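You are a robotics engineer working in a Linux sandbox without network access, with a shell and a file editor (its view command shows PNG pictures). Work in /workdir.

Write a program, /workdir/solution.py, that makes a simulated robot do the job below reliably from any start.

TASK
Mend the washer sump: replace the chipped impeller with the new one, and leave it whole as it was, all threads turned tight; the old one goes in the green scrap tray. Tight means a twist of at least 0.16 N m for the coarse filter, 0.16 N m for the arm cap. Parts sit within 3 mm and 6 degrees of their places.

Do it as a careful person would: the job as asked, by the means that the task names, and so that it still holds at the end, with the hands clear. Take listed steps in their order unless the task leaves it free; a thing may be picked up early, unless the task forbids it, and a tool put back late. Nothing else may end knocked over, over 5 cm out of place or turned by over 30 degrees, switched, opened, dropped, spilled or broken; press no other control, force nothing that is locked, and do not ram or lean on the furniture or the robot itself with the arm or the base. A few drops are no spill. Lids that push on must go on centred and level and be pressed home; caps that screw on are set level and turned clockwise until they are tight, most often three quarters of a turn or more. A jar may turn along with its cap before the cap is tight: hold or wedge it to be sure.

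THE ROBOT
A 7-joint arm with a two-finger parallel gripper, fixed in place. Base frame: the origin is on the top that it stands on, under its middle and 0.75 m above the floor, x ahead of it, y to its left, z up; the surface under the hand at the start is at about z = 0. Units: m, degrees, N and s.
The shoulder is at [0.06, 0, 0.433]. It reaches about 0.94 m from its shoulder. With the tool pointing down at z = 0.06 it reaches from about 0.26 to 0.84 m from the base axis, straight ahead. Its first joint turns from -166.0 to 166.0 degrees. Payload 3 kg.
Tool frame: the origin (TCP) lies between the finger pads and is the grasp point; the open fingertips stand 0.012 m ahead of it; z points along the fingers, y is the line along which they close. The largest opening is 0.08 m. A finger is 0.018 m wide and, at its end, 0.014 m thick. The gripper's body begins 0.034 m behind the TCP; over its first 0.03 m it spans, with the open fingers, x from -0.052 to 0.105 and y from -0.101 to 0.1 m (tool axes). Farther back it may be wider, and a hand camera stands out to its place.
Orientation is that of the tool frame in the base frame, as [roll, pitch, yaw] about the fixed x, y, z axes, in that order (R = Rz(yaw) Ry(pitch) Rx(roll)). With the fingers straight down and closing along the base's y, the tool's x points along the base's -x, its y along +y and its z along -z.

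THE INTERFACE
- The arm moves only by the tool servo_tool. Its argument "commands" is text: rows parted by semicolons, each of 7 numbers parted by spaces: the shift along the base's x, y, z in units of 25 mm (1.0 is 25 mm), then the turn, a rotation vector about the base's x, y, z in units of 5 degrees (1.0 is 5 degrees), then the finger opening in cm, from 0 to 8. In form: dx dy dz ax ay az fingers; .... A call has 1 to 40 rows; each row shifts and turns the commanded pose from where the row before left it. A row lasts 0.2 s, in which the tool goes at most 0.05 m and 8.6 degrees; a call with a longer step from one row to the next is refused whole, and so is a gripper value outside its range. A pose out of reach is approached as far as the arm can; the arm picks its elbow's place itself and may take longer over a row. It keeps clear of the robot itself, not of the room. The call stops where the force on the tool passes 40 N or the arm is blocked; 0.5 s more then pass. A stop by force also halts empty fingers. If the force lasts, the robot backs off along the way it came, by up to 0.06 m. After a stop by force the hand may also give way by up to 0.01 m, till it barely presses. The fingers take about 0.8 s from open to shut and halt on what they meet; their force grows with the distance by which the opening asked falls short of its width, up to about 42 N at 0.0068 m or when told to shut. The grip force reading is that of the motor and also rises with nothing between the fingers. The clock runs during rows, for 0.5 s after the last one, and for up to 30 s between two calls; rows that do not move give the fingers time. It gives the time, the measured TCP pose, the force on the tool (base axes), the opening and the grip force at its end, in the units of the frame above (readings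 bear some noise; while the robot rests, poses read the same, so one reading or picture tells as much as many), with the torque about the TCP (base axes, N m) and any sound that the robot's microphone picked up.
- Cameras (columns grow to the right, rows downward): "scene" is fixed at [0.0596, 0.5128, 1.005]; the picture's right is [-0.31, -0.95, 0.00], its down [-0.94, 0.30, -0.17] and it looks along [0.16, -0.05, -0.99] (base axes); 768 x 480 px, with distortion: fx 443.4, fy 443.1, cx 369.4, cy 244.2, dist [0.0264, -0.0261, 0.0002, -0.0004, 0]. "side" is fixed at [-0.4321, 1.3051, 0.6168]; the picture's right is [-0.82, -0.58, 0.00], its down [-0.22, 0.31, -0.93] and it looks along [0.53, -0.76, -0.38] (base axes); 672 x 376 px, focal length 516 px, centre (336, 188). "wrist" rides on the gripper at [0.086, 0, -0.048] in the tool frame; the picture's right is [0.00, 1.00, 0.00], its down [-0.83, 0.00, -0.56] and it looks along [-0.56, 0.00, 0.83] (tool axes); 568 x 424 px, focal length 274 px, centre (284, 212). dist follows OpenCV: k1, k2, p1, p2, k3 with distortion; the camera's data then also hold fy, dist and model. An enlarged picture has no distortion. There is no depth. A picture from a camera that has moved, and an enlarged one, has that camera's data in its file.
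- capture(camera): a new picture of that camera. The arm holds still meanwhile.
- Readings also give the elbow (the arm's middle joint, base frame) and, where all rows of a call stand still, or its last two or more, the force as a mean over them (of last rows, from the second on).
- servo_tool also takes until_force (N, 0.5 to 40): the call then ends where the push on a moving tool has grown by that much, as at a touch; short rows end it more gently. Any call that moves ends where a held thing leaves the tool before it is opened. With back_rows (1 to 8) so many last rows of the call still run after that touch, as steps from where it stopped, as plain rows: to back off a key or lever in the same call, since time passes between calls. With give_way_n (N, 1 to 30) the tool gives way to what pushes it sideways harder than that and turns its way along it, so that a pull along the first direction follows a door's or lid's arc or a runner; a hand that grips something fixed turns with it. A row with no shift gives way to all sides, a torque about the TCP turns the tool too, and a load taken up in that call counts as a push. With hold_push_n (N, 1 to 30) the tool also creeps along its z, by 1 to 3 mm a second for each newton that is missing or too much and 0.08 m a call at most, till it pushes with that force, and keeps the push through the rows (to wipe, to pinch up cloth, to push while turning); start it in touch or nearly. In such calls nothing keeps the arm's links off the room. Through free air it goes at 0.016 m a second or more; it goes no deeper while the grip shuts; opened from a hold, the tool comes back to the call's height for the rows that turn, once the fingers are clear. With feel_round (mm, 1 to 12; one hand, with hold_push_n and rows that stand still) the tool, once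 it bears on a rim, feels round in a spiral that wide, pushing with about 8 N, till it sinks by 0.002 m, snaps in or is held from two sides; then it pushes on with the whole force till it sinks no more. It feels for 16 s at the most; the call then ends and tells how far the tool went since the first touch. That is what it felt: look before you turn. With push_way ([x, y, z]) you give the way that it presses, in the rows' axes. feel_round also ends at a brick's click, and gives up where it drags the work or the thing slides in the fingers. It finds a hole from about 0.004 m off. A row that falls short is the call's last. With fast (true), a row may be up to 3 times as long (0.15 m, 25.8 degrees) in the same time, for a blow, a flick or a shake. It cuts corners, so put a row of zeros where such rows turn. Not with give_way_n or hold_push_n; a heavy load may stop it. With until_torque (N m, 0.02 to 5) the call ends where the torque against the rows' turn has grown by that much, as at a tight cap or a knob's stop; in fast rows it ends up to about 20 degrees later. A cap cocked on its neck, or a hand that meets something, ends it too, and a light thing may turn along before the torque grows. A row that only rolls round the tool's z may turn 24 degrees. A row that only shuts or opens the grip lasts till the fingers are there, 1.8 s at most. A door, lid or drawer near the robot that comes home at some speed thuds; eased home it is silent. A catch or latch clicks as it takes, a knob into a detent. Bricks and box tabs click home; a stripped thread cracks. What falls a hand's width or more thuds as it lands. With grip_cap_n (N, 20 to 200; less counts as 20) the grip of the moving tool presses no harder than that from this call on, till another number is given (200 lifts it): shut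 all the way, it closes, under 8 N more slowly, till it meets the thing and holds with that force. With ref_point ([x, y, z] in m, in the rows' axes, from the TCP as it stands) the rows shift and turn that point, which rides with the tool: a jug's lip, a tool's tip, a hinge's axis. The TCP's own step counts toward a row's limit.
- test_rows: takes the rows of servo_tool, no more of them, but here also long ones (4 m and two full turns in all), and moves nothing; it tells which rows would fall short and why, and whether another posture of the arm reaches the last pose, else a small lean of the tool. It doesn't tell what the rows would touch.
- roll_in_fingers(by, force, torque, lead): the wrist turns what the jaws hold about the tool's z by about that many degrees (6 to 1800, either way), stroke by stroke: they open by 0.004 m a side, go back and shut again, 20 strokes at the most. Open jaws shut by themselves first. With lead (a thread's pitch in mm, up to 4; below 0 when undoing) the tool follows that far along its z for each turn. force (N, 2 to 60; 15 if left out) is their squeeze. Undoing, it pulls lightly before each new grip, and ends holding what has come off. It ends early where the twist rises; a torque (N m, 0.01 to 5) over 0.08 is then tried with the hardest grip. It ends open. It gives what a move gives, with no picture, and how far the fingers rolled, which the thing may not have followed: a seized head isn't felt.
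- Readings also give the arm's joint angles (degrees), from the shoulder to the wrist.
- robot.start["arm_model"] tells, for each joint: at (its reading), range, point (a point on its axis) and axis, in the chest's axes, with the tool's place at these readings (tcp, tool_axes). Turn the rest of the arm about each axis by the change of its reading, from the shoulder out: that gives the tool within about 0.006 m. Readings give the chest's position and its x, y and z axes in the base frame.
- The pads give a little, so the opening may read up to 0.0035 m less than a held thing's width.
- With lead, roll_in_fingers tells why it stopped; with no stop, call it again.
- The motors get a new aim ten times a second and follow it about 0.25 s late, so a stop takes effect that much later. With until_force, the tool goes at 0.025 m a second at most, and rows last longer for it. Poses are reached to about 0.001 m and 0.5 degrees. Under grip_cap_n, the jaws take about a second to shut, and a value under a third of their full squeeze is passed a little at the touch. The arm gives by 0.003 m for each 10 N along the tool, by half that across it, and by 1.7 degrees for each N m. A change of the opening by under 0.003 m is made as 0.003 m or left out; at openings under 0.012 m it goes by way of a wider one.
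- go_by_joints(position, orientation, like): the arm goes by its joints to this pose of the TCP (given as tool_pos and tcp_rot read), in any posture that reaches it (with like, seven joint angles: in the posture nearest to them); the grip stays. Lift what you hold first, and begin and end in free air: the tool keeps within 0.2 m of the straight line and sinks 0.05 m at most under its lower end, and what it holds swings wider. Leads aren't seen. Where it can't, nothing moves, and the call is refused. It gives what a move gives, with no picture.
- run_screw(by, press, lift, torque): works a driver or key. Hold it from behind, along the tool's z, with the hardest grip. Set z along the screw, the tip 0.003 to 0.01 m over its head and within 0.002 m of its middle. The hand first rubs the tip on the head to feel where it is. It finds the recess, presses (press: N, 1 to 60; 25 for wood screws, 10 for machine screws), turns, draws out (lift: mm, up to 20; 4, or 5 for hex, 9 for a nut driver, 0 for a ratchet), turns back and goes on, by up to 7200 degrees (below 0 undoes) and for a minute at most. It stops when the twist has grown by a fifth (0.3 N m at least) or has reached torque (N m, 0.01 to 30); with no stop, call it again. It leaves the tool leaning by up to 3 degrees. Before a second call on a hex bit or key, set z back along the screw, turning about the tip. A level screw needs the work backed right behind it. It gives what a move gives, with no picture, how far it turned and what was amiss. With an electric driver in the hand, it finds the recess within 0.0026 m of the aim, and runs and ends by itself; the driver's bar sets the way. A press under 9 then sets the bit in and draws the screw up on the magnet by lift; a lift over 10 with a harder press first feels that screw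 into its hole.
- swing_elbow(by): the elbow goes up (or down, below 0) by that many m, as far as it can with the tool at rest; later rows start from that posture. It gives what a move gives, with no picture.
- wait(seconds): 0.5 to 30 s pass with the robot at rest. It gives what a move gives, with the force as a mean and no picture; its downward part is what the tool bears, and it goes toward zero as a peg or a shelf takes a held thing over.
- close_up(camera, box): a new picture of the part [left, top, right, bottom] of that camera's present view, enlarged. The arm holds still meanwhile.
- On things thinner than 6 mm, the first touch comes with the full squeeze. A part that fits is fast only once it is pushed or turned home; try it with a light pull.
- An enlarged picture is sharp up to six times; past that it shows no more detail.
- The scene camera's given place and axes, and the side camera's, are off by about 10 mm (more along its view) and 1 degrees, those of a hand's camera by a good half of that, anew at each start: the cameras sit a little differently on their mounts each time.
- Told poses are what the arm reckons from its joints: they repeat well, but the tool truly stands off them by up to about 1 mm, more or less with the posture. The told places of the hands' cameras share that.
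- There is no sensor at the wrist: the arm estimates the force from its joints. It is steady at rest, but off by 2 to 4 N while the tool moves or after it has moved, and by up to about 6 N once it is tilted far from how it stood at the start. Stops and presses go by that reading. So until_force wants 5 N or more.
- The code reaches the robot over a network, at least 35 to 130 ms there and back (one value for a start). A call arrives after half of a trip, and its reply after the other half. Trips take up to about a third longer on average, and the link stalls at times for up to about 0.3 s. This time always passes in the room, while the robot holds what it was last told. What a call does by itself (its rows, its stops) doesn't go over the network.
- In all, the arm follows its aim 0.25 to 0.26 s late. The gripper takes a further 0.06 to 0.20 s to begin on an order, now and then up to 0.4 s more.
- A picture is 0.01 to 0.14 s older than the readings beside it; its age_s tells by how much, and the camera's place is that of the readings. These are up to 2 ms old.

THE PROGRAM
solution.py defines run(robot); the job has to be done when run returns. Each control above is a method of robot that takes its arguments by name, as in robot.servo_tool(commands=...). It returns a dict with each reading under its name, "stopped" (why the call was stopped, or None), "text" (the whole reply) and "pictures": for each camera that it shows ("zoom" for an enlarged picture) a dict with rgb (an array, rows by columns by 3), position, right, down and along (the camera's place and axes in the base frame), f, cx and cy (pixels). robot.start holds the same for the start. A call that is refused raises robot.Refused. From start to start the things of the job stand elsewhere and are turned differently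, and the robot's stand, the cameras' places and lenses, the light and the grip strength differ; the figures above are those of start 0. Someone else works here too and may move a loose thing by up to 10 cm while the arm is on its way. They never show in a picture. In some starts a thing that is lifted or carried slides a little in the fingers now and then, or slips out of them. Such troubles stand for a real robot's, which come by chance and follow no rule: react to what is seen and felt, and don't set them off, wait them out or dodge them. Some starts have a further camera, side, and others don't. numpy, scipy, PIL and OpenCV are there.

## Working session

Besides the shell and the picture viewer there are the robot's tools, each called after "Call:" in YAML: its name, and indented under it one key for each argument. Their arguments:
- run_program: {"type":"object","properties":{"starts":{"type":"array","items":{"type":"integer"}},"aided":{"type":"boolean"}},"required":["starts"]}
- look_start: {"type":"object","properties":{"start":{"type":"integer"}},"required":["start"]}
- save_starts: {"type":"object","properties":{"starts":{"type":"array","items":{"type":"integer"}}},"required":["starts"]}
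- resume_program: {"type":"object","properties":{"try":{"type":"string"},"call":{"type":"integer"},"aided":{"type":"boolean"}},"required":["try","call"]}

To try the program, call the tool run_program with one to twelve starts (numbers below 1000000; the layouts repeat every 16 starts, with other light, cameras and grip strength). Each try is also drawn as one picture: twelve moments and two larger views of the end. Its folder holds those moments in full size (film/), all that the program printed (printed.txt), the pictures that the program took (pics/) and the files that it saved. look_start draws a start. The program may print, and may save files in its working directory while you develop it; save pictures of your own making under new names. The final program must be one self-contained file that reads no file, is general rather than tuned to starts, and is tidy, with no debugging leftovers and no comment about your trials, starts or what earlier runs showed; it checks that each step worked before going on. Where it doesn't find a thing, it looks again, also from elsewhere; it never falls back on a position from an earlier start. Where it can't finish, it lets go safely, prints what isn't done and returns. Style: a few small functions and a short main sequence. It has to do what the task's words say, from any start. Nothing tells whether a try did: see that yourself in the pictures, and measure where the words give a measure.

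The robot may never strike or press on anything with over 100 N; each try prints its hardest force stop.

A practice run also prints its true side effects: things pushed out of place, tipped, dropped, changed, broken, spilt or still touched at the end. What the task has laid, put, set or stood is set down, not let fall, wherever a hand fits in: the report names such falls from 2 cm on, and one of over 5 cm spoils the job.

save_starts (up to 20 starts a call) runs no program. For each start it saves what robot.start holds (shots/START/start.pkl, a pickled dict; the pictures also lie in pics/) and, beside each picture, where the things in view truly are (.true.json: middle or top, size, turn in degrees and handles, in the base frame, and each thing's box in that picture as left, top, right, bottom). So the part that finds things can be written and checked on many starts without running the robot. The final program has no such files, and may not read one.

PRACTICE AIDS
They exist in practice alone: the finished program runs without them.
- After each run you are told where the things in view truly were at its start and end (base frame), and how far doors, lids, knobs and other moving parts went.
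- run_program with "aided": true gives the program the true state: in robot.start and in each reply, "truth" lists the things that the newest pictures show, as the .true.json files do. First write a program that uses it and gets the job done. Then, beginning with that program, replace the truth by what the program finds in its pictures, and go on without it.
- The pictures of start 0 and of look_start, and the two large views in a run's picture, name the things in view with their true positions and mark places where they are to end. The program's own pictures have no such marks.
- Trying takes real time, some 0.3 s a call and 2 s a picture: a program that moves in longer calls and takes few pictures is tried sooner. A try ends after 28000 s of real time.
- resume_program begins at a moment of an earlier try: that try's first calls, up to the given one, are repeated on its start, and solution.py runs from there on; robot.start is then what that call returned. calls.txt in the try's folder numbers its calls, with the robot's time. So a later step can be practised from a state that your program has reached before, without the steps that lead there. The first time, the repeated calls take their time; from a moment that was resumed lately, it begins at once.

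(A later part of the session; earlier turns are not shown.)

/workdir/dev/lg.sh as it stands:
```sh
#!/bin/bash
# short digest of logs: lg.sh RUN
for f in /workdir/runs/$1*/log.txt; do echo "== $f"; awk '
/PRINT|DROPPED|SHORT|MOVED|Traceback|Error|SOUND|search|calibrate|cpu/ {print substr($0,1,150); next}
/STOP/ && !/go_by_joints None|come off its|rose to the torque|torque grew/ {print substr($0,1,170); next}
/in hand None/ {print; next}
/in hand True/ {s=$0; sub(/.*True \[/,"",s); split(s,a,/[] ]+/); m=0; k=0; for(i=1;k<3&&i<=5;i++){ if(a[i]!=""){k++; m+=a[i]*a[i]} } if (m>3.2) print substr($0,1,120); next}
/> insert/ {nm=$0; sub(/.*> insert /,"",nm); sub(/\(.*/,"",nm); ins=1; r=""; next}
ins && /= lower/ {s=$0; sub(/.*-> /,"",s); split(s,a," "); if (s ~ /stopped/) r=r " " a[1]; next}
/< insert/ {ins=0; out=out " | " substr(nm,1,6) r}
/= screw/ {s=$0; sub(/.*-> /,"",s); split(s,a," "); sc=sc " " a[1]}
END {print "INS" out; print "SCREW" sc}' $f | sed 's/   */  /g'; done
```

Call:
run_program:
  starts: [109,112,200,201,202,203,204,205,206,207,208,209]
  aided: true

```text
start 109: the program ran to its end; ended at 847 s after 387 calls; force stops 0; side effects: none; picture: runs/036_start109/film.png
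truly, at the start (base frame, m): new impeller middle [0.458, 0.226, 0.025], turned 101.0 degrees; flat sieve middle [0.472, 0.019, 0.08], turned -135.0 degrees; fine filter middle [0.443, 0.042, 0.053], turned -135.0 degrees; bearing ring middle [0.418, -0.035, 0.085], turned -135.0 degrees; spray arm middle [0.418, -0.035, 0.107], turned -135.0 degrees; coarse filter middle [0.443, 0.042, 0.06], turned -135.0 degrees; arm cap middle [0.418, -0.035, 0.125], turned -135.0 degrees; scrap tray top [0.666, 0.178, 0.016], turned -135.0 degrees; leaflet middle [0.632, -0.141, 0.145], turned -135.0 degrees; washer sump middle [0.472, 0.019, 0.07], turned -135.0 degrees; dishwasher sump board middle [0.521, -0.031, 0.006], turned -135.0 degrees
truly, at the end (base frame, m): new impeller middle [0.521, 0.07, 0.033], turned 104.0 degrees; flat sieve middle [0.47, 0.019, 0.08], turned -135.0 degrees; fine filter middle [0.442, 0.042, 0.053], turned -44.0 degrees; bearing ring middle [0.416, -0.034, 0.085], turned -125.0 degrees; spray arm middle [0.416, -0.034, 0.107], turned -135.0 degrees; coarse filter middle [0.442, 0.042, 0.06], turned 47.0 degrees; arm cap middle [0.416, -0.034, 0.125], turned 32.0 degrees; chipped impeller middle [0.668, 0.178, 0.029], turned -141.0 degrees; scrap tray top [0.666, 0.178, 0.016], turned -135.0 degrees; green scrap tray middle [0.666, 0.178, 0.023], turned -135.0 degrees; washer sump middle [0.47, 0.019, 0.07], turned -135.0 degrees; dishwasher sump board middle [0.521, -0.03, 0.006], turned -135.0 degrees; leaflet middle [0.632, -0.141, 0.145], turned -135.0 degrees; red tea towel middle [0.774, 0.461, 0.032], its own corners [[0.833, 0.586, 0.001], [0.742, 0.453, 0.001], [0.771, 0.39, 0.007], [0.833, 0.496, 0.065]], 14% lying open
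513 Trying again: the fine filter slipped out of the fingers
542 Trying again: the fine filter slipped out of the fingers
847 The sump is mended.

start 112: the program ran to its end; ended at 877 s after 388 calls; force stops 0; side effects: none; picture: runs/036_start112/film.png
truly, at the start (base frame, m): new impeller middle [0.118, 0.57, 0.02], turned -70.0 degrees; flat sieve middle [0.32, 0.347, 0.08], turned -90.0 degrees; fine filter middle [0.284, 0.343, 0.053], turned -90.0 degrees; bearing ring middle [0.32, 0.271, 0.085], turned -90.0 degrees; spray arm middle [0.32, 0.271, 0.107], turned -90.0 degrees; coarse filter middle [0.284, 0.343, 0.06], turned -90.0 degrees; arm cap middle [0.32, 0.271, 0.125], turned -90.0 degrees; scrap tray top [0.285, 0.605, 0.016], turned 160.0 degrees; leaflet middle [0.547, 0.347, 0.145], turned -90.0 degrees; washer sump middle [0.32, 0.347, 0.07], turned -90.0 degrees; dishwasher sump board middle [0.39, 0.347, 0.006], turned -90.0 degrees; green scrap tray middle [0.285, 0.605, 0.023], turned 160.0 degrees
truly, at the end (base frame, m): new impeller middle [0.32, 0.419, 0.033], turned -90.0 degrees; flat sieve middle [0.32, 0.347, 0.08], turned -90.0 degrees; fine filter middle [0.285, 0.343, 0.053], turned -88.0 degrees; bearing ring middle [0.321, 0.271, 0.085], turned -107.0 degrees; spray arm middle [0.321, 0.271, 0.107], turned -89.0 degrees; coarse filter middle [0.284, 0.342, 0.06], turned 90.0 degrees; arm cap middle [0.32, 0.271, 0.125], turned 76.0 degrees; chipped impeller middle [0.286, 0.606, 0.029], turned -91.0 degrees; scrap tray top [0.285, 0.605, 0.016], turned 160.0 degrees; green scrap tray middle [0.285, 0.605, 0.023], turned 160.0 degrees; washer sump middle [0.32, 0.347, 0.07], turned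 -90.0 degrees; red tea towel middle [0.221, 0.874, 0.032], its own corners [[0.174, 1.004, 0.001], [0.203, 0.845, 0.001], [0.269, 0.821, 0.007], [0.238, 0.94, 0.065]], 14% lying open; dishwasher sump board middle [0.39, 0.347, 0.006], turned -90.0 degrees; leaflet middle [0.547, 0.347, 0.145], turned -90.0 degrees
306 Trying again: the fine filter slipped out of the fingers
877 The sump is mended.

start 200: the program ran to its end; ended at 876 s after 387 calls; force stops 0; side effects: none; picture: runs/036_start200/film.png
truly, at the start (base frame, m): new impeller middle [0.436, 0.192, 0.025], turned -79.0 degrees; flat sieve middle [0.472, 0.019, 0.08], turned -135.0 degrees; fine filter middle [0.443, 0.042, 0.053], turned -135.0 degrees; bearing ring middle [0.418, -0.035, 0.085], turned -135.0 degrees; spray arm middle [0.418, -0.035, 0.107], turned -135.0 degrees; coarse filter middle [0.443, 0.042, 0.06], turned -135.0 degrees; arm cap middle [0.418, -0.035, 0.125], turned -135.0 degrees; scrap tray top [0.666, 0.178, 0.016], turned -135.0 degrees; washer sump middle [0.472, 0.019, 0.07], turned -135.0 degrees; dishwasher sump board middle [0.521, -0.031, 0.006], turned -135.0 degrees; green scrap tray middle [0.666, 0.178, 0.023], turned -135.0 degrees; leaflet middle [0.632, -0.141, 0.145], turned -135.0 degrees
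truly, at the end (base frame, m): new impeller middle [0.523, 0.07, 0.033], turned -75.0 degrees; flat sieve middle [0.471, 0.019, 0.08], turned -135.0 degrees; fine filter middle [0.443, 0.042, 0.053], turned -135.0 degrees; bearing ring middle [0.417, -0.035, 0.085], turned -135.0 degrees; spray arm middle [0.418, -0.035, 0.107], turned -135.0 degrees; coarse filter middle [0.443, 0.041, 0.06], turned 46.0 degrees; arm cap middle [0.417, -0.035, 0.125], turned 17.0 degrees; chipped impeller middle [0.666, 0.178, 0.029], turned -136.0 degrees; scrap tray top [0.666, 0.178, 0.016], turned -135.0 degrees; green scrap tray middle [0.666, 0.178, 0.023], turned -135.0 degrees; washer sump middle [0.471, 0.019, 0.07], turned -135.0 degrees; dishwasher sump board middle [0.521, -0.031, 0.006], turned -135.0 degrees; leaflet middle [0.632, -0.141, 0.145], turned -135.0 degrees; red tea towel middle [0.774, 0.461, 0.032], its own corners [[0.833, 0.586, 0.001], [0.742, 0.453, 0.001], [0.771, 0.39, 0.007], [0.833, 0.496, 0.065]], 14% lying open
483 Trying again: the flat sieve is stuck
876 The sump is mended.

start 201: the program ran to its end; ended at 868 s after 375 calls; force stops 0; side effects: none; picture: runs/036_start201/film.png
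truly, at the start (base frame, m): new impeller middle [0.373, 0.102, 0.025], turned 14.0 degrees; flat sieve middle [0.472, 0.019, 0.08], turned -135.0 degrees; fine filter middle [0.443, 0.042, 0.053], turned -135.0 degrees; bearing ring middle [0.418, -0.035, 0.085], turned -135.0 degrees; spray arm middle [0.418, -0.035, 0.107], turned -135.0 degrees; coarse filter middle [0.443, 0.042, 0.06], turned -135.0 degrees; arm cap middle [0.418, -0.035, 0.125], turned -135.0 degrees; scrap tray top [0.666, 0.178, 0.016], turned -135.0 degrees
truly, at the end (base frame, m): new impeller middle [0.522, 0.07, 0.033], turned 45.0 degrees; flat sieve middle [0.472, 0.019, 0.08], turned -135.0 degrees; fine filter middle [0.443, 0.042, 0.053], turned -135.0 degrees; bearing ring middle [0.417, -0.035, 0.085], turned -166.0 degrees; spray arm middle [0.417, -0.035, 0.107], turned -135.0 degrees; coarse filter middle [0.443, 0.042, 0.06], turned 45.0 degrees; arm cap middle [0.417, -0.034, 0.125], turned 46.0 degrees; chipped impeller middle [0.666, 0.177, 0.029], turned -135.0 degrees; scrap tray top [0.666, 0.178, 0.016], turned -135.0 degrees; green scrap tray middle [0.666, 0.178, 0.023], turned -135.0 degrees; washer sump middle [0.471, 0.019, 0.07], turned -135.0 degrees; dishwasher sump board middle [0.521, -0.031, 0.006], turned -135.0 degrees; leaflet middle [0.632, -0.141, 0.145], turned -135.0 degrees; red tea towel middle [0.774, 0.461, 0.032], its own corners [[0.833, 0.586, 0.001], [0.742, 0.453, 0.001], [0.771, 0.39, 0.007], [0.833, 0.496, 0.065]], 14% lying open
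705 Trying again: the arm cap was not seen in the fingers
868 The sump is mended.

start 202: the program ran to its end; ended at 842 s after 371 calls; force stops 0; side effects: none; picture: runs/036_start202/film.png
truly, at the start (base frame, m): new impeller middle [0.514, 0.309, 0.025], turned 18.0 degrees; flat sieve middle [0.472, 0.019, 0.08], turned -135.0 degrees; fine filter middle [0.443, 0.042, 0.053], turned -135.0 degrees; bearing ring middle [0.418, -0.035, 0.085], turned -135.0 degrees; spray arm middle [0.418, -0.035, 0.107], turned -135.0 degrees; coarse filter middle [0.443, 0.042, 0.06], turned -135.0 degrees; arm cap middle [0.418, -0.035, 0.125], turned -135.0 degrees; scrap tray top [0.666, 0.178, 0.016], turned -135.0 degrees; leaflet middle [0.632, -0.141, 0.145], turned -135.0 degrees; washer sump middle [0.472, 0.019, 0.07], turned -135.0 degrees; dishwasher sump board middle [0.521, -0.031, 0.006], turned -135.0 degrees; green scrap tray middle [0.666, 0.178, 0.023], turned -135.0 degrees
truly, at the end (base frame, m): new impeller middle [0.521, 0.07, 0.033], turned 45.0 degrees; flat sieve middle [0.471, 0.019, 0.08], turned -135.0 degrees; fine filter middle [0.442, 0.041, 0.053], turned -135.0 degrees; bearing ring middle [0.417, -0.035, 0.085], turned -135.0 degrees; spray arm middle [0.417, -0.035, 0.107], turned -135.0 degrees; coarse filter middle [0.442, 0.041, 0.06], turned -13.0 degrees; arm cap middle [0.417, -0.035, 0.125], turned 32.0 degrees; chipped impeller middle [0.666, 0.178, 0.029], turned -136.0 degrees; scrap tray top [0.666, 0.178, 0.016], turned -135.0 degrees; green scrap tray middle [0.666, 0.178, 0.023], turned -135.0 degrees; washer sump middle [0.471, 0.019, 0.07], turned -135.0 degrees; dishwasher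 sump board middle [0.521, -0.031, 0.006], turned -135.0 degrees; leaflet middle [0.632, -0.141, 0.145], turned -135.0 degrees; red tea towel middle [0.774, 0.461, 0.032], its own corners [[0.833, 0.586, 0.001], [0.742, 0.453, 0.001], [0.771, 0.39, 0.007], [0.833, 0.496, 0.065]], 14% lying open
657 Trying again: the spray arm slipped out of the fingers
842 The sump is mended.

start 203: the program ran to its end; ended at 811 s after 356 calls; force stops 0; side effects: none; picture: runs/036_start203/film.png
truly, at the start (base frame, m): new impeller middle [0.535, 0.306, 0.025], turned 67.0 degrees; flat sieve middle [0.472, 0.019, 0.08], turned -135.0 degrees; fine filter middle [0.443, 0.042, 0.053], turned -135.0 degrees; bearing ring middle [0.418, -0.035, 0.085], turned -135.0 degrees; spray arm middle [0.418, -0.035, 0.107], turned -135.0 degrees; coarse filter middle [0.443, 0.042, 0.06], turned -135.0 degrees; arm cap middle [0.418, -0.035, 0.125], turned -135.0 degrees; scrap tray top [0.666, 0.178, 0.016], turned -135.0 degrees; leaflet middle [0.632, -0.141, 0.145], turned -135.0 degrees; washer sump middle [0.472, 0.019, 0.07], turned -135.0 degrees; dishwasher sump board middle [0.521, -0.031, 0.006], turned -135.0 degrees
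truly, at the end (base frame, m): new impeller middle [0.523, 0.07, 0.033], turned 44.0 degrees; flat sieve middle [0.472, 0.02, 0.08], turned -135.0 degrees; fine filter middle [0.443, 0.043, 0.053], turned -136.0 degrees; bearing ring middle [0.418, -0.033, 0.085], turned -166.0 degrees; spray arm middle [0.418, -0.034, 0.107], turned -136.0 degrees; coarse filter middle [0.443, 0.043, 0.06], turned 28.0 degrees; arm cap middle [0.417, -0.034, 0.125], turned 31.0 degrees; chipped impeller middle [0.665, 0.179, 0.029], turned -136.0 degrees; scrap tray top [0.666, 0.178, 0.016], turned -135.0 degrees; green scrap tray middle [0.666, 0.178, 0.023], turned -135.0 degrees; washer sump middle [0.471, 0.02, 0.07], turned -135.0 degrees; dishwasher sump board middle [0.521, -0.031, 0.006], turned -135.0 degrees; leaflet middle [0.632, -0.141, 0.145], turned -135.0 degrees; red tea towel middle [0.774, 0.461, 0.032], its own corners [[0.833, 0.586, 0.001], [0.742, 0.453, 0.001], [0.771, 0.39, 0.007], [0.833, 0.496, 0.065]], 14% lying open
811 The sump is mended.

start 204: the program ran to its end; ended at 825 s after 371 calls; force stops 0; side effects: none; picture: runs/036_start204/film.png
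truly, at the start (base frame, m): new impeller middle [0.543, 0.189, 0.025], turned 175.0 degrees; flat sieve middle [0.472, 0.019, 0.08], turned -135.0 degrees; fine filter middle [0.443, 0.042, 0.053], turned -135.0 degrees; bearing ring middle [0.418, -0.035, 0.085], turned -135.0 degrees; spray arm middle [0.418, -0.035, 0.107], turned -135.0 degrees; coarse filter middle [0.443, 0.042, 0.06], turned -135.0 degrees; arm cap middle [0.418, -0.035, 0.125], turned -135.0 degrees; scrap tray top [0.666, 0.178, 0.016], turned -135.0 degrees; washer sump middle [0.472, 0.019, 0.07], turned -135.0 degrees; leaflet middle [0.632, -0.141, 0.145], turned -135.0 degrees; dishwasher sump board middle [0.521, -0.031, 0.006], turned -135.0 degrees; green scrap tray middle [0.666, 0.178, 0.023], turned -135.0 degrees
truly, at the end (base frame, m): new impeller middle [0.523, 0.07, 0.033], turned 105.0 degrees; flat sieve middle [0.472, 0.019, 0.08], turned -135.0 degrees; fine filter middle [0.444, 0.042, 0.053], turned -135.0 degrees; bearing ring middle [0.418, -0.034, 0.085], turned -135.0 degrees; spray arm middle [0.418, -0.035, 0.107], turned -135.0 degrees; coarse filter middle [0.443, 0.042, 0.06], turned 46.0 degrees; arm cap middle [0.418, -0.035, 0.125], turned 5.0 degrees; chipped impeller middle [0.667, 0.178, 0.029], turned -135.0 degrees; scrap tray top [0.666, 0.178, 0.016], turned -135.0 degrees; green scrap tray middle [0.666, 0.178, 0.023], turned -135.0 degrees; washer sump middle [0.472, 0.019, 0.07], turned -135.0 degrees; dishwasher sump board middle [0.521, -0.031, 0.006], turned -135.0 degrees; leaflet middle [0.632, -0.141, 0.145], turned -135.0 degrees; red tea towel middle [0.774, 0.461, 0.032], its own corners [[0.833, 0.586, 0.001], [0.742, 0.453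, 0.001], [0.771, 0.39, 0.007], [0.833, 0.496, 0.065]], 14% lying open
674 Trying again: the fingers did not close on the arm cap
825 The sump is mended.

start 205: the program ran to its end; ended at 808 s after 363 calls; force stops 0; side effects: none; picture: runs/036_start205/film.png
truly, at the start (base frame, m): new impeller middle [0.458, 0.226, 0.025], turned 101.0 degrees; flat sieve middle [0.472, 0.019, 0.08], turned -135.0 degrees; fine filter middle [0.443, 0.042, 0.053], turned -135.0 degrees; bearing ring middle [0.418, -0.035, 0.085], turned -135.0 degrees; spray arm middle [0.418, -0.035, 0.107], turned -135.0 degrees; coarse filter middle [0.443, 0.042, 0.06], turned -135.0 degrees; arm cap middle [0.418, -0.035, 0.125], turned -135.0 degrees; scrap tray top [0.666, 0.178, 0.016], turned -135.0 degrees; leaflet middle [0.632, -0.141, 0.145], turned -135.0 degrees; washer sump middle [0.472, 0.019, 0.07], turned -135.0 degrees; dishwasher sump board middle [0.521, -0.031, 0.006], turned -135.0 degrees
truly, at the end (base frame, m): new impeller middle [0.52, 0.069, 0.033], turned 104.0 degrees; flat sieve middle [0.47, 0.017, 0.08], turned -135.0 degrees; fine filter middle [0.442, 0.04, 0.053], turned -135.0 degrees; bearing ring middle [0.417, -0.036, 0.085], turned -165.0 degrees; spray arm middle [0.417, -0.036, 0.107], turned -135.0 degrees; coarse filter middle [0.442, 0.041, 0.06], turned 45.0 degrees; arm cap middle [0.416, -0.036, 0.125], turned 42.0 degrees; chipped impeller middle [0.666, 0.179, 0.029], turned -136.0 degrees; scrap tray top [0.666, 0.178, 0.016], turned -135.0 degrees; green scrap tray middle [0.666, 0.178, 0.023], turned -135.0 degrees; washer sump middle [0.47, 0.018, 0.07], turned -135.0 degrees; dishwasher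 sump board middle [0.521, -0.031, 0.006], turned -135.0 degrees; leaflet middle [0.632, -0.141, 0.145], turned -135.0 degrees; red tea towel middle [0.774, 0.461, 0.032], its own corners [[0.833, 0.586, 0.001], [0.742, 0.453, 0.001], [0.771, 0.39, 0.007], [0.833, 0.496, 0.065]], 14% lying open
808 The sump is mended.

start 206: the program ran to its end; ended at 818 s after 352 calls; force stops 0; side effects: none; picture: runs/036_start206/film.png
truly, at the start (base frame, m): new impeller middle [0.167, 0.566, 0.025], turned -18.0 degrees; flat sieve middle [0.32, 0.347, 0.08], turned -90.0 degrees; fine filter middle [0.284, 0.343, 0.053], turned -90.0 degrees; bearing ring middle [0.32, 0.271, 0.085], turned -90.0 degrees; spray arm middle [0.32, 0.271, 0.107], turned -90.0 degrees; coarse filter middle [0.284, 0.343, 0.06], turned -90.0 degrees; arm cap middle [0.32, 0.271, 0.125], turned -90.0 degrees; scrap tray top [0.345, 0.597, 0.016], turned -90.0 degrees; washer sump middle [0.32, 0.347, 0.07], turned -90.0 degrees
truly, at the end (base frame, m): new impeller middle [0.32, 0.418, 0.033], turned -30.0 degrees; flat sieve middle [0.32, 0.346, 0.08], turned -90.0 degrees; fine filter middle [0.283, 0.342, 0.053], turned -90.0 degrees; bearing ring middle [0.319, 0.27, 0.085], turned -120.0 degrees; spray arm middle [0.319, 0.27, 0.107], turned -90.0 degrees; coarse filter middle [0.283, 0.342, 0.06], turned 90.0 degrees; arm cap middle [0.319, 0.27, 0.125], turned 75.0 degrees; chipped impeller middle [0.346, 0.598, 0.029], turned -90.0 degrees; scrap tray top [0.345, 0.597, 0.016], turned -90.0 degrees; green scrap tray middle [0.345, 0.597, 0.023], turned -90.0 degrees; washer sump middle [0.319, 0.346, 0.07], turned -90.0 degrees; dishwasher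 sump board middle [0.39, 0.347, 0.006], turned -90.0 degrees; leaflet middle [0.547, 0.347, 0.145], turned -90.0 degrees; red tea towel middle [0.221, 0.874, 0.032], its own corners [[0.174, 1.004, 0.001], [0.203, 0.845, 0.001], [0.269, 0.821, 0.007], [0.238, 0.94, 0.065]], 14% lying open
818 The sump is mended.

start 207: the program ran to its end; ended at 825 s after 374 calls; force stops 0; side effects: none; picture: runs/036_start207/film.png
truly, at the start (base frame, m): new impeller middle [0.12, 0.591, 0.021], turned -65.0 degrees; flat sieve middle [0.32, 0.347, 0.08], turned -90.0 degrees; fine filter middle [0.284, 0.343, 0.053], turned -90.0 degrees; bearing ring middle [0.32, 0.271, 0.085], turned -90.0 degrees; spray arm middle [0.32, 0.271, 0.107], turned -90.0 degrees; coarse filter middle [0.284, 0.343, 0.06], turned -90.0 degrees; arm cap middle [0.32, 0.271, 0.125], turned -90.0 degrees; scrap tray top [0.31, 0.602, 0.016], turned -83.0 degrees; washer sump middle [0.32, 0.347, 0.07], turned -90.0 degrees; green scrap tray middle [0.31, 0.602, 0.023], turned -83.0 degrees; dishwasher sump board middle [0.39, 0.347, 0.006], turned -90.0 degrees; leaflet middle [0.547, 0.347, 0.145], turned -90.0 degrees
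truly, at the end (base frame, m): new impeller middle [0.32, 0.417, 0.033], turned -90.0 degrees; flat sieve middle [0.32, 0.345, 0.08], turned -90.0 degrees; fine filter middle [0.284, 0.341, 0.053], turned -90.0 degrees; bearing ring middle [0.32, 0.269, 0.085], turned -119.0 degrees; spray arm middle [0.32, 0.269, 0.107], turned -90.0 degrees; coarse filter middle [0.284, 0.341, 0.06], turned 94.0 degrees; arm cap middle [0.32, 0.269, 0.125], turned 109.0 degrees; chipped impeller middle [0.311, 0.602, 0.029], turned -91.0 degrees; scrap tray top [0.31, 0.602, 0.016], turned -83.0 degrees; green scrap tray middle [0.31, 0.602, 0.023], turned -83.0 degrees; washer sump middle [0.319, 0.345, 0.07], turned -90.0 degrees; dishwasher sump board middle [0.39, 0.347, 0.006], turned -90.0 degrees; red tea towel middle [0.221, 0.874, 0.032], its own corners [[0.174, 1.004, 0.001], [0.204, 0.845, 0.001], [0.269, 0.821, 0.007], [0.238, 0.94, 0.065]], 14% lying open; leaflet middle [0.547, 0.347, 0.145], turned -90.0 degrees
825 The sump is mended.

start 208: the program ran to its end; ended at 825 s after 373 calls; force stops 0; side effects: none; picture: runs/036_start208/film.png
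truly, at the start (base frame, m): new impeller middle [0.118, 0.57, 0.02], turned -70.0 degrees; flat sieve middle [0.32, 0.347, 0.08], turned -90.0 degrees; fine filter middle [0.284, 0.343, 0.053], turned -90.0 degrees; bearing ring middle [0.32, 0.271, 0.085], turned -90.0 degrees; spray arm middle [0.32, 0.271, 0.107], turned -90.0 degrees; coarse filter middle [0.284, 0.343, 0.06], turned -90.0 degrees; arm cap middle [0.32, 0.271, 0.125], turned -90.0 degrees; scrap tray top [0.285, 0.605, 0.016], turned 160.0 degrees
truly, at the end (base frame, m): new impeller middle [0.32, 0.417, 0.033], turned -90.0 degrees; flat sieve middle [0.321, 0.345, 0.08], turned -90.0 degrees; fine filter middle [0.285, 0.341, 0.053], turned -89.0 degrees; bearing ring middle [0.321, 0.269, 0.085], turned -90.0 degrees; spray arm middle [0.321, 0.269, 0.107], turned -90.0 degrees; coarse filter middle [0.284, 0.341, 0.06], turned 90.0 degrees; arm cap middle [0.32, 0.269, 0.125], turned 86.0 degrees; chipped impeller middle [0.284, 0.604, 0.029], turned -90.0 degrees; scrap tray top [0.285, 0.605, 0.016], turned 160.0 degrees; green scrap tray middle [0.285, 0.605, 0.023], turned 160.0 degrees; washer sump middle [0.32, 0.345, 0.07], turned -90.0 degrees; red tea towel middle [0.221, 0.874, 0.032], its own corners [[0.174, 1.004, 0.001], [0.203, 0.845, 0.001], [0.269, 0.821, 0.007], [0.238, 0.94, 0.065]], 14% lying open; dishwasher sump board middle [0.39, 0.347, 0.006], turned -90.0 degrees; leaflet middle [0.547, 0.347, 0.145], turned -90.0 degrees
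825 The sump is mended.

start 209: the program ran to its end; ended at 801 s after 353 calls; force stops 0; side effects: none; picture: runs/036_start209/film.png
truly, at the start (base frame, m): new impeller middle [0.226, 0.419, 0.025], turned 60.0 degrees; flat sieve middle [0.32, 0.247, 0.08], turned -90.0 degrees; fine filter middle [0.284, 0.243, 0.053], turned -90.0 degrees; bearing ring middle [0.32, 0.171, 0.085], turned -90.0 degrees; spray arm middle [0.32, 0.171, 0.107], turned -90.0 degrees; coarse filter middle [0.284, 0.243, 0.06], turned -90.0 degrees; arm cap middle [0.32, 0.171, 0.125], turned -90.0 degrees; scrap tray top [0.345, 0.497, 0.016], turned -90.0 degrees; green scrap tray middle [0.345, 0.497, 0.023], turned -90.0 degrees; washer sump middle [0.32, 0.247, 0.07], turned -90.0 degrees; red tea towel middle [0.221, 0.774, 0.032], its own corners [[0.174, 0.904, 0.001], [0.203, 0.745, 0.001], [0.269, 0.721, 0.007], [0.238, 0.84, 0.065]], 14% lying open; dishwasher sump board middle [0.39, 0.247, 0.006], turned -90.0 degrees; leaflet middle [0.547, 0.247, 0.145], turned -90.0 degrees
truly, at the end (base frame, m): new impeller middle [0.32, 0.317, 0.033], turned -30.0 degrees; flat sieve middle [0.32, 0.246, 0.08], turned -89.0 degrees; fine filter middle [0.284, 0.241, 0.053], turned -91.0 degrees; bearing ring middle [0.321, 0.17, 0.085], turned -104.0 degrees; spray arm middle [0.321, 0.169, 0.107], turned -90.0 degrees; coarse filter middle [0.284, 0.241, 0.06], turned 95.0 degrees; arm cap middle [0.321, 0.17, 0.125], turned 93.0 degrees; chipped impeller middle [0.346, 0.498, 0.029], turned -90.0 degrees; scrap tray top [0.345, 0.497, 0.016], turned -90.0 degrees; green scrap tray middle [0.345, 0.497, 0.023], turned -90.0 degrees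; washer sump middle [0.32, 0.246, 0.07], turned -89.0 degrees; dishwasher sump board middle [0.39, 0.247, 0.006], turned -90.0 degrees; leaflet middle [0.547, 0.247, 0.145], turned -90.0 degrees; red tea towel middle [0.221, 0.774, 0.032], its own corners [[0.174, 0.904, 0.001], [0.203, 0.745, 0.001], [0.269, 0.721, 0.007], [0.238, 0.84, 0.065]], 14% lying open
801 The sump is mended.
```

```bash
cd /workdir; cp solution.py dev/sol_036.py; dev/lg.sh 036 | grep -v "calibrate\|cpu\|mended\|search scrap\|search new\|^SCREW" | sed 's/.workdir.runs.//' | cut -c1-150; grep -h "= pull 2.2" runs/036*/log.txt | awk '{printf "%s%s ", $7,$8}'
```

```text
== 036_start109/log.txt
 512.6 c242  STOP servo_tool stopped in row 4: the held thing left the tool; the commanded pose is now the measured one [42.4, 30.0, -0.3, 150.7, -9.0
 512.6 c242  PRINT Trying again: the fine filter slipped out of the fingers
 521.5 c249  = search fine filter(-90.9 -270.5 11.2 y0.4 t0.4) -> (-83.9 -270.8 0.3 y-105.2 t0.2) [7.5s]  
 542.5 c260  STOP servo_tool stopped in row 5: the held thing left the tool; the commanded pose is now the measured one [16.3, 21.8, 5.1, 154.2, -20.3
 542.5 c260  PRINT Trying again: the fine filter slipped out of the fingers
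 549.2 c267  = search fine filter(-60.7 -152.6 48.9 y-111.7 t0.4) -> (-61.9 -155.3 12.4 y-224.9 t0.2) [7.8s]  
INS | new im -0.11 | pump c 1.50 | flat s 0.16 | fine f 0.78 | coarse 0.35 | bearin -0.24 | spray  0.53 | arm ca -0.13
== 036_start112/log.txt
 196.2 c60  in hand True [ 0.  -0.2  3.9] [-0.  -0.  -0.8]
 305.5 c105  STOP servo_tool stopped in row 3: the held thing left the tool; the commanded pose is now the measured one [65.5, 15.7, -6.7, 152.9, 8.9,
 305.5 c105  PRINT Trying again: the fine filter slipped out of the fingers
 311.0 c112  = search fine filter(4.4 -36.3 85.8 y-0.3 t0.0) -> (6.1 -36.4 65.5 y-153.1 t16.7) [8.1s]  
 334.9 c124  in hand True [ 1.7  0.6 -0.4] [-0.  0. -0.]
INS | new im 0.09 | pump c 0.87 | flat s 0.28 | fine f 0.70 | coarse 0.68 | bearin -0.12 | spray  0.03 | arm ca 0.13
== 036_start200/log.txt
 190.7 c59  in hand True [-0.  -0.3  2. ] [-0.  -0.  -1.3]
 324.2 c122  in hand True [-1.1 -0.2  6.4] [0.2 0.7 0.1]
 483.1 c222  PRINT Trying again: the flat sieve is stuck
 566.0 c259  in hand True [ 0.8 -0.1  4.2] [0.2 0.4 0.1]
 730.5 c345  in hand True [ 0.1 -0.2  9.3] [-0.  -0.  -0.4]
INS | new im 0.13 | pump c 0.50 | flat s 0.38 | fine f 0.66 | coarse 0.64 | bearin -0.24 | spray  0.11 | arm ca 0.21
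== 036_start201/log.txt
 705.2 c332  in hand None [0. 0. 0.] [0. 0. 0.]
 705.2 c332  PRINT Trying again: the arm cap was not seen in the fingers
 710.7 c335  in hand True [-4.1 -0.4  2.8] [0. 0. 0.]
INS | new im 0.76 | pump c 0.30 | flat s -0.18 | fine f 0.36 | coarse 0.61 | bearin -0.51 | spray  -0.05 | arm ca -0.21
== 036_start202/log.txt
 280.5 c92  in hand True [-4.5  0.3  0.9] [-0. -0.  0.]
 656.8 c310  STOP servo_tool stopped in row 5: the held thing left the tool; the commanded pose is now the measured one [30.0, 38.4, 6.3, 134.3, -25.8
 656.8 c310  PRINT Trying again: the spray arm slipped out of the fingers
 666.6 c317  = search spray arm(-169.5 -244.6 37.5 y0.0 t0.3) -> (-190.0 -307.9 0.6 y-179.6 t1.3) [9.7s]  
INS | new im 0.78 | pump c 1.55 | flat s 0.10 | fine f -0.21 | coarse 0.29 | bearin -0.48 | spray  0.21 | arm ca -0.56
== 036_start203/log.txt
 424.8 c181  in hand True [ 1.7  0.3 -1.2] [-0.  -0.  -0.1]
 552.0 c265  in hand True [-2.2  0.  0.2] [-0.  0. -0.]
INS | new im 0.27 | pump c 0.89 | flat s 0.72 | fine f 0.47 | coarse 0.32 | bearin -0.12 | spray  -0.02 | arm ca -0.14
== 036_start204/log.txt
 674.1 c330  PRINT Trying again: the fingers did not close on the arm cap
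 680.9 c334  MOVED arm cap [-340. -270.  8.] [-299. -336.  8.] yaw -1 last seen 664.1
 685.3 c337  = search arm cap(-340.5 -269.4 -0.2 y0.2 t0.0) -> (-299.3 -335.7 0.6 y-225.0 t0.9) [6.5s]  
INS | new im -0.29 | pump c 0.28 | flat s -0.65 | fine f -0.49 | coarse 0.36 | bearin -0.14 | spray  -0.12 | arm ca -0.31
== 036_start205/log.txt
INS | new im 0.04 | pump c 1.48 | flat s -0.01 | fine f 0.12 | coarse 0.33 | bearin 0.17 | spray  0.04 | arm ca -0.45
== 036_start206/log.txt
INS | new im 0.35 | pump c 0.55 | flat s -0.60 | fine f 0.44 | coarse 0.65 | bearin -0.39 | spray  -0.01 | arm ca -0.07
== 036_start207/log.txt
 276.1 c91  in hand True [-3.8 -0.1  1.9] [-0. -0. -0.]
INS | new im 0.09 | pump c 1.13 | flat s 3.19 0.30 | fine f 0.57 | coarse 0.81 | bearin -0.09 | spray  0.15 | arm ca -0.03
== 036_start208/log.txt
 170.2 c48  in hand True [ 2.  -0.1  0. ] [-0. -0.  0.]
INS | new im 0.08 | pump c 1.14 | flat s -0.08 | fine f 1.08 | coarse 0.15 | bearin 0.21 | spray  -0.41 | arm ca -0.65
== 036_start209/log.txt
 161.9 c44  in hand True [-2.1  0.9  2.7] [ 0. -0. -0.]
 297.8 c107  in hand True [ 1.7  0.6 -0.5] [-0. -0. -0.]
INS | new im 0.24 | pump c 0.74 | flat s -0.21 | fine f 0.59 | coarse 0.18 | bearin -0.63 | spray  -0.48 | arm ca 0.66
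[0.005.80] [0.009.30] [0.006.70] [0.007.10] [0.006.90] [0.005.80] [0.007.80] [0.006.30] [0.106.00] [0.106.40] [0.006.70] [0.109.60] 
```

```bash
cd /workdir; ls; ls dev; wc -l dev/p*.py; cat dev/build.py
```

```text
dev
pics
runs
shots
solution.py
start0
aided.py
arm.py
base.py
build.py
cal.py
cal2.py
cal3.npy
cal3.py
collect.py
corr3.npy
data.py
dims.py
dims1.py
dims2.py
dots.py
drop.py
ed.py
latch.py
lg.sh
lib.py
m16.py
mont.py
p1_geom.py
p2_things.py
p3_sight.py
p3a.py
p3b_find.py
p3c_search.py
p4_room.py
p5_arm.py
p6_job.py
probe.py
rect.py
sol_023.py
sol_025.py
sol_036.py
t1.py
t10.py
t11.py
t12.py
t13.py
t14.py
t15.py
t16.py
t17.py
t2.py
t3.py
t4.py
t5.py
t6.py
t7.py
t8.py
t9.py
v1.py
v2.py
x_head.py
  166 dev/p1_geom.py
   90 dev/p2_things.py
  172 dev/p3_sight.py
   68 dev/p3a.py
  101 dev/p3b_find.py
   72 dev/p3c_search.py
   53 dev/p4_room.py
  198 dev/p5_arm.py
  451 dev/p6_job.py
   83 dev/probe.py
 1454 total
import sys
parts=['p1_geom','p2_things','p3_sight','p3b_find','p4_room','p3c_search','p5_arm','p6_job']
if 'final' not in sys.argv: parts+=['probe']+[a for a in sys.argv[1:]]
open('/workdir/solution.py','w').write(''.join(open(f'/workdir/dev/{p}.py').read() for p in parts))
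```

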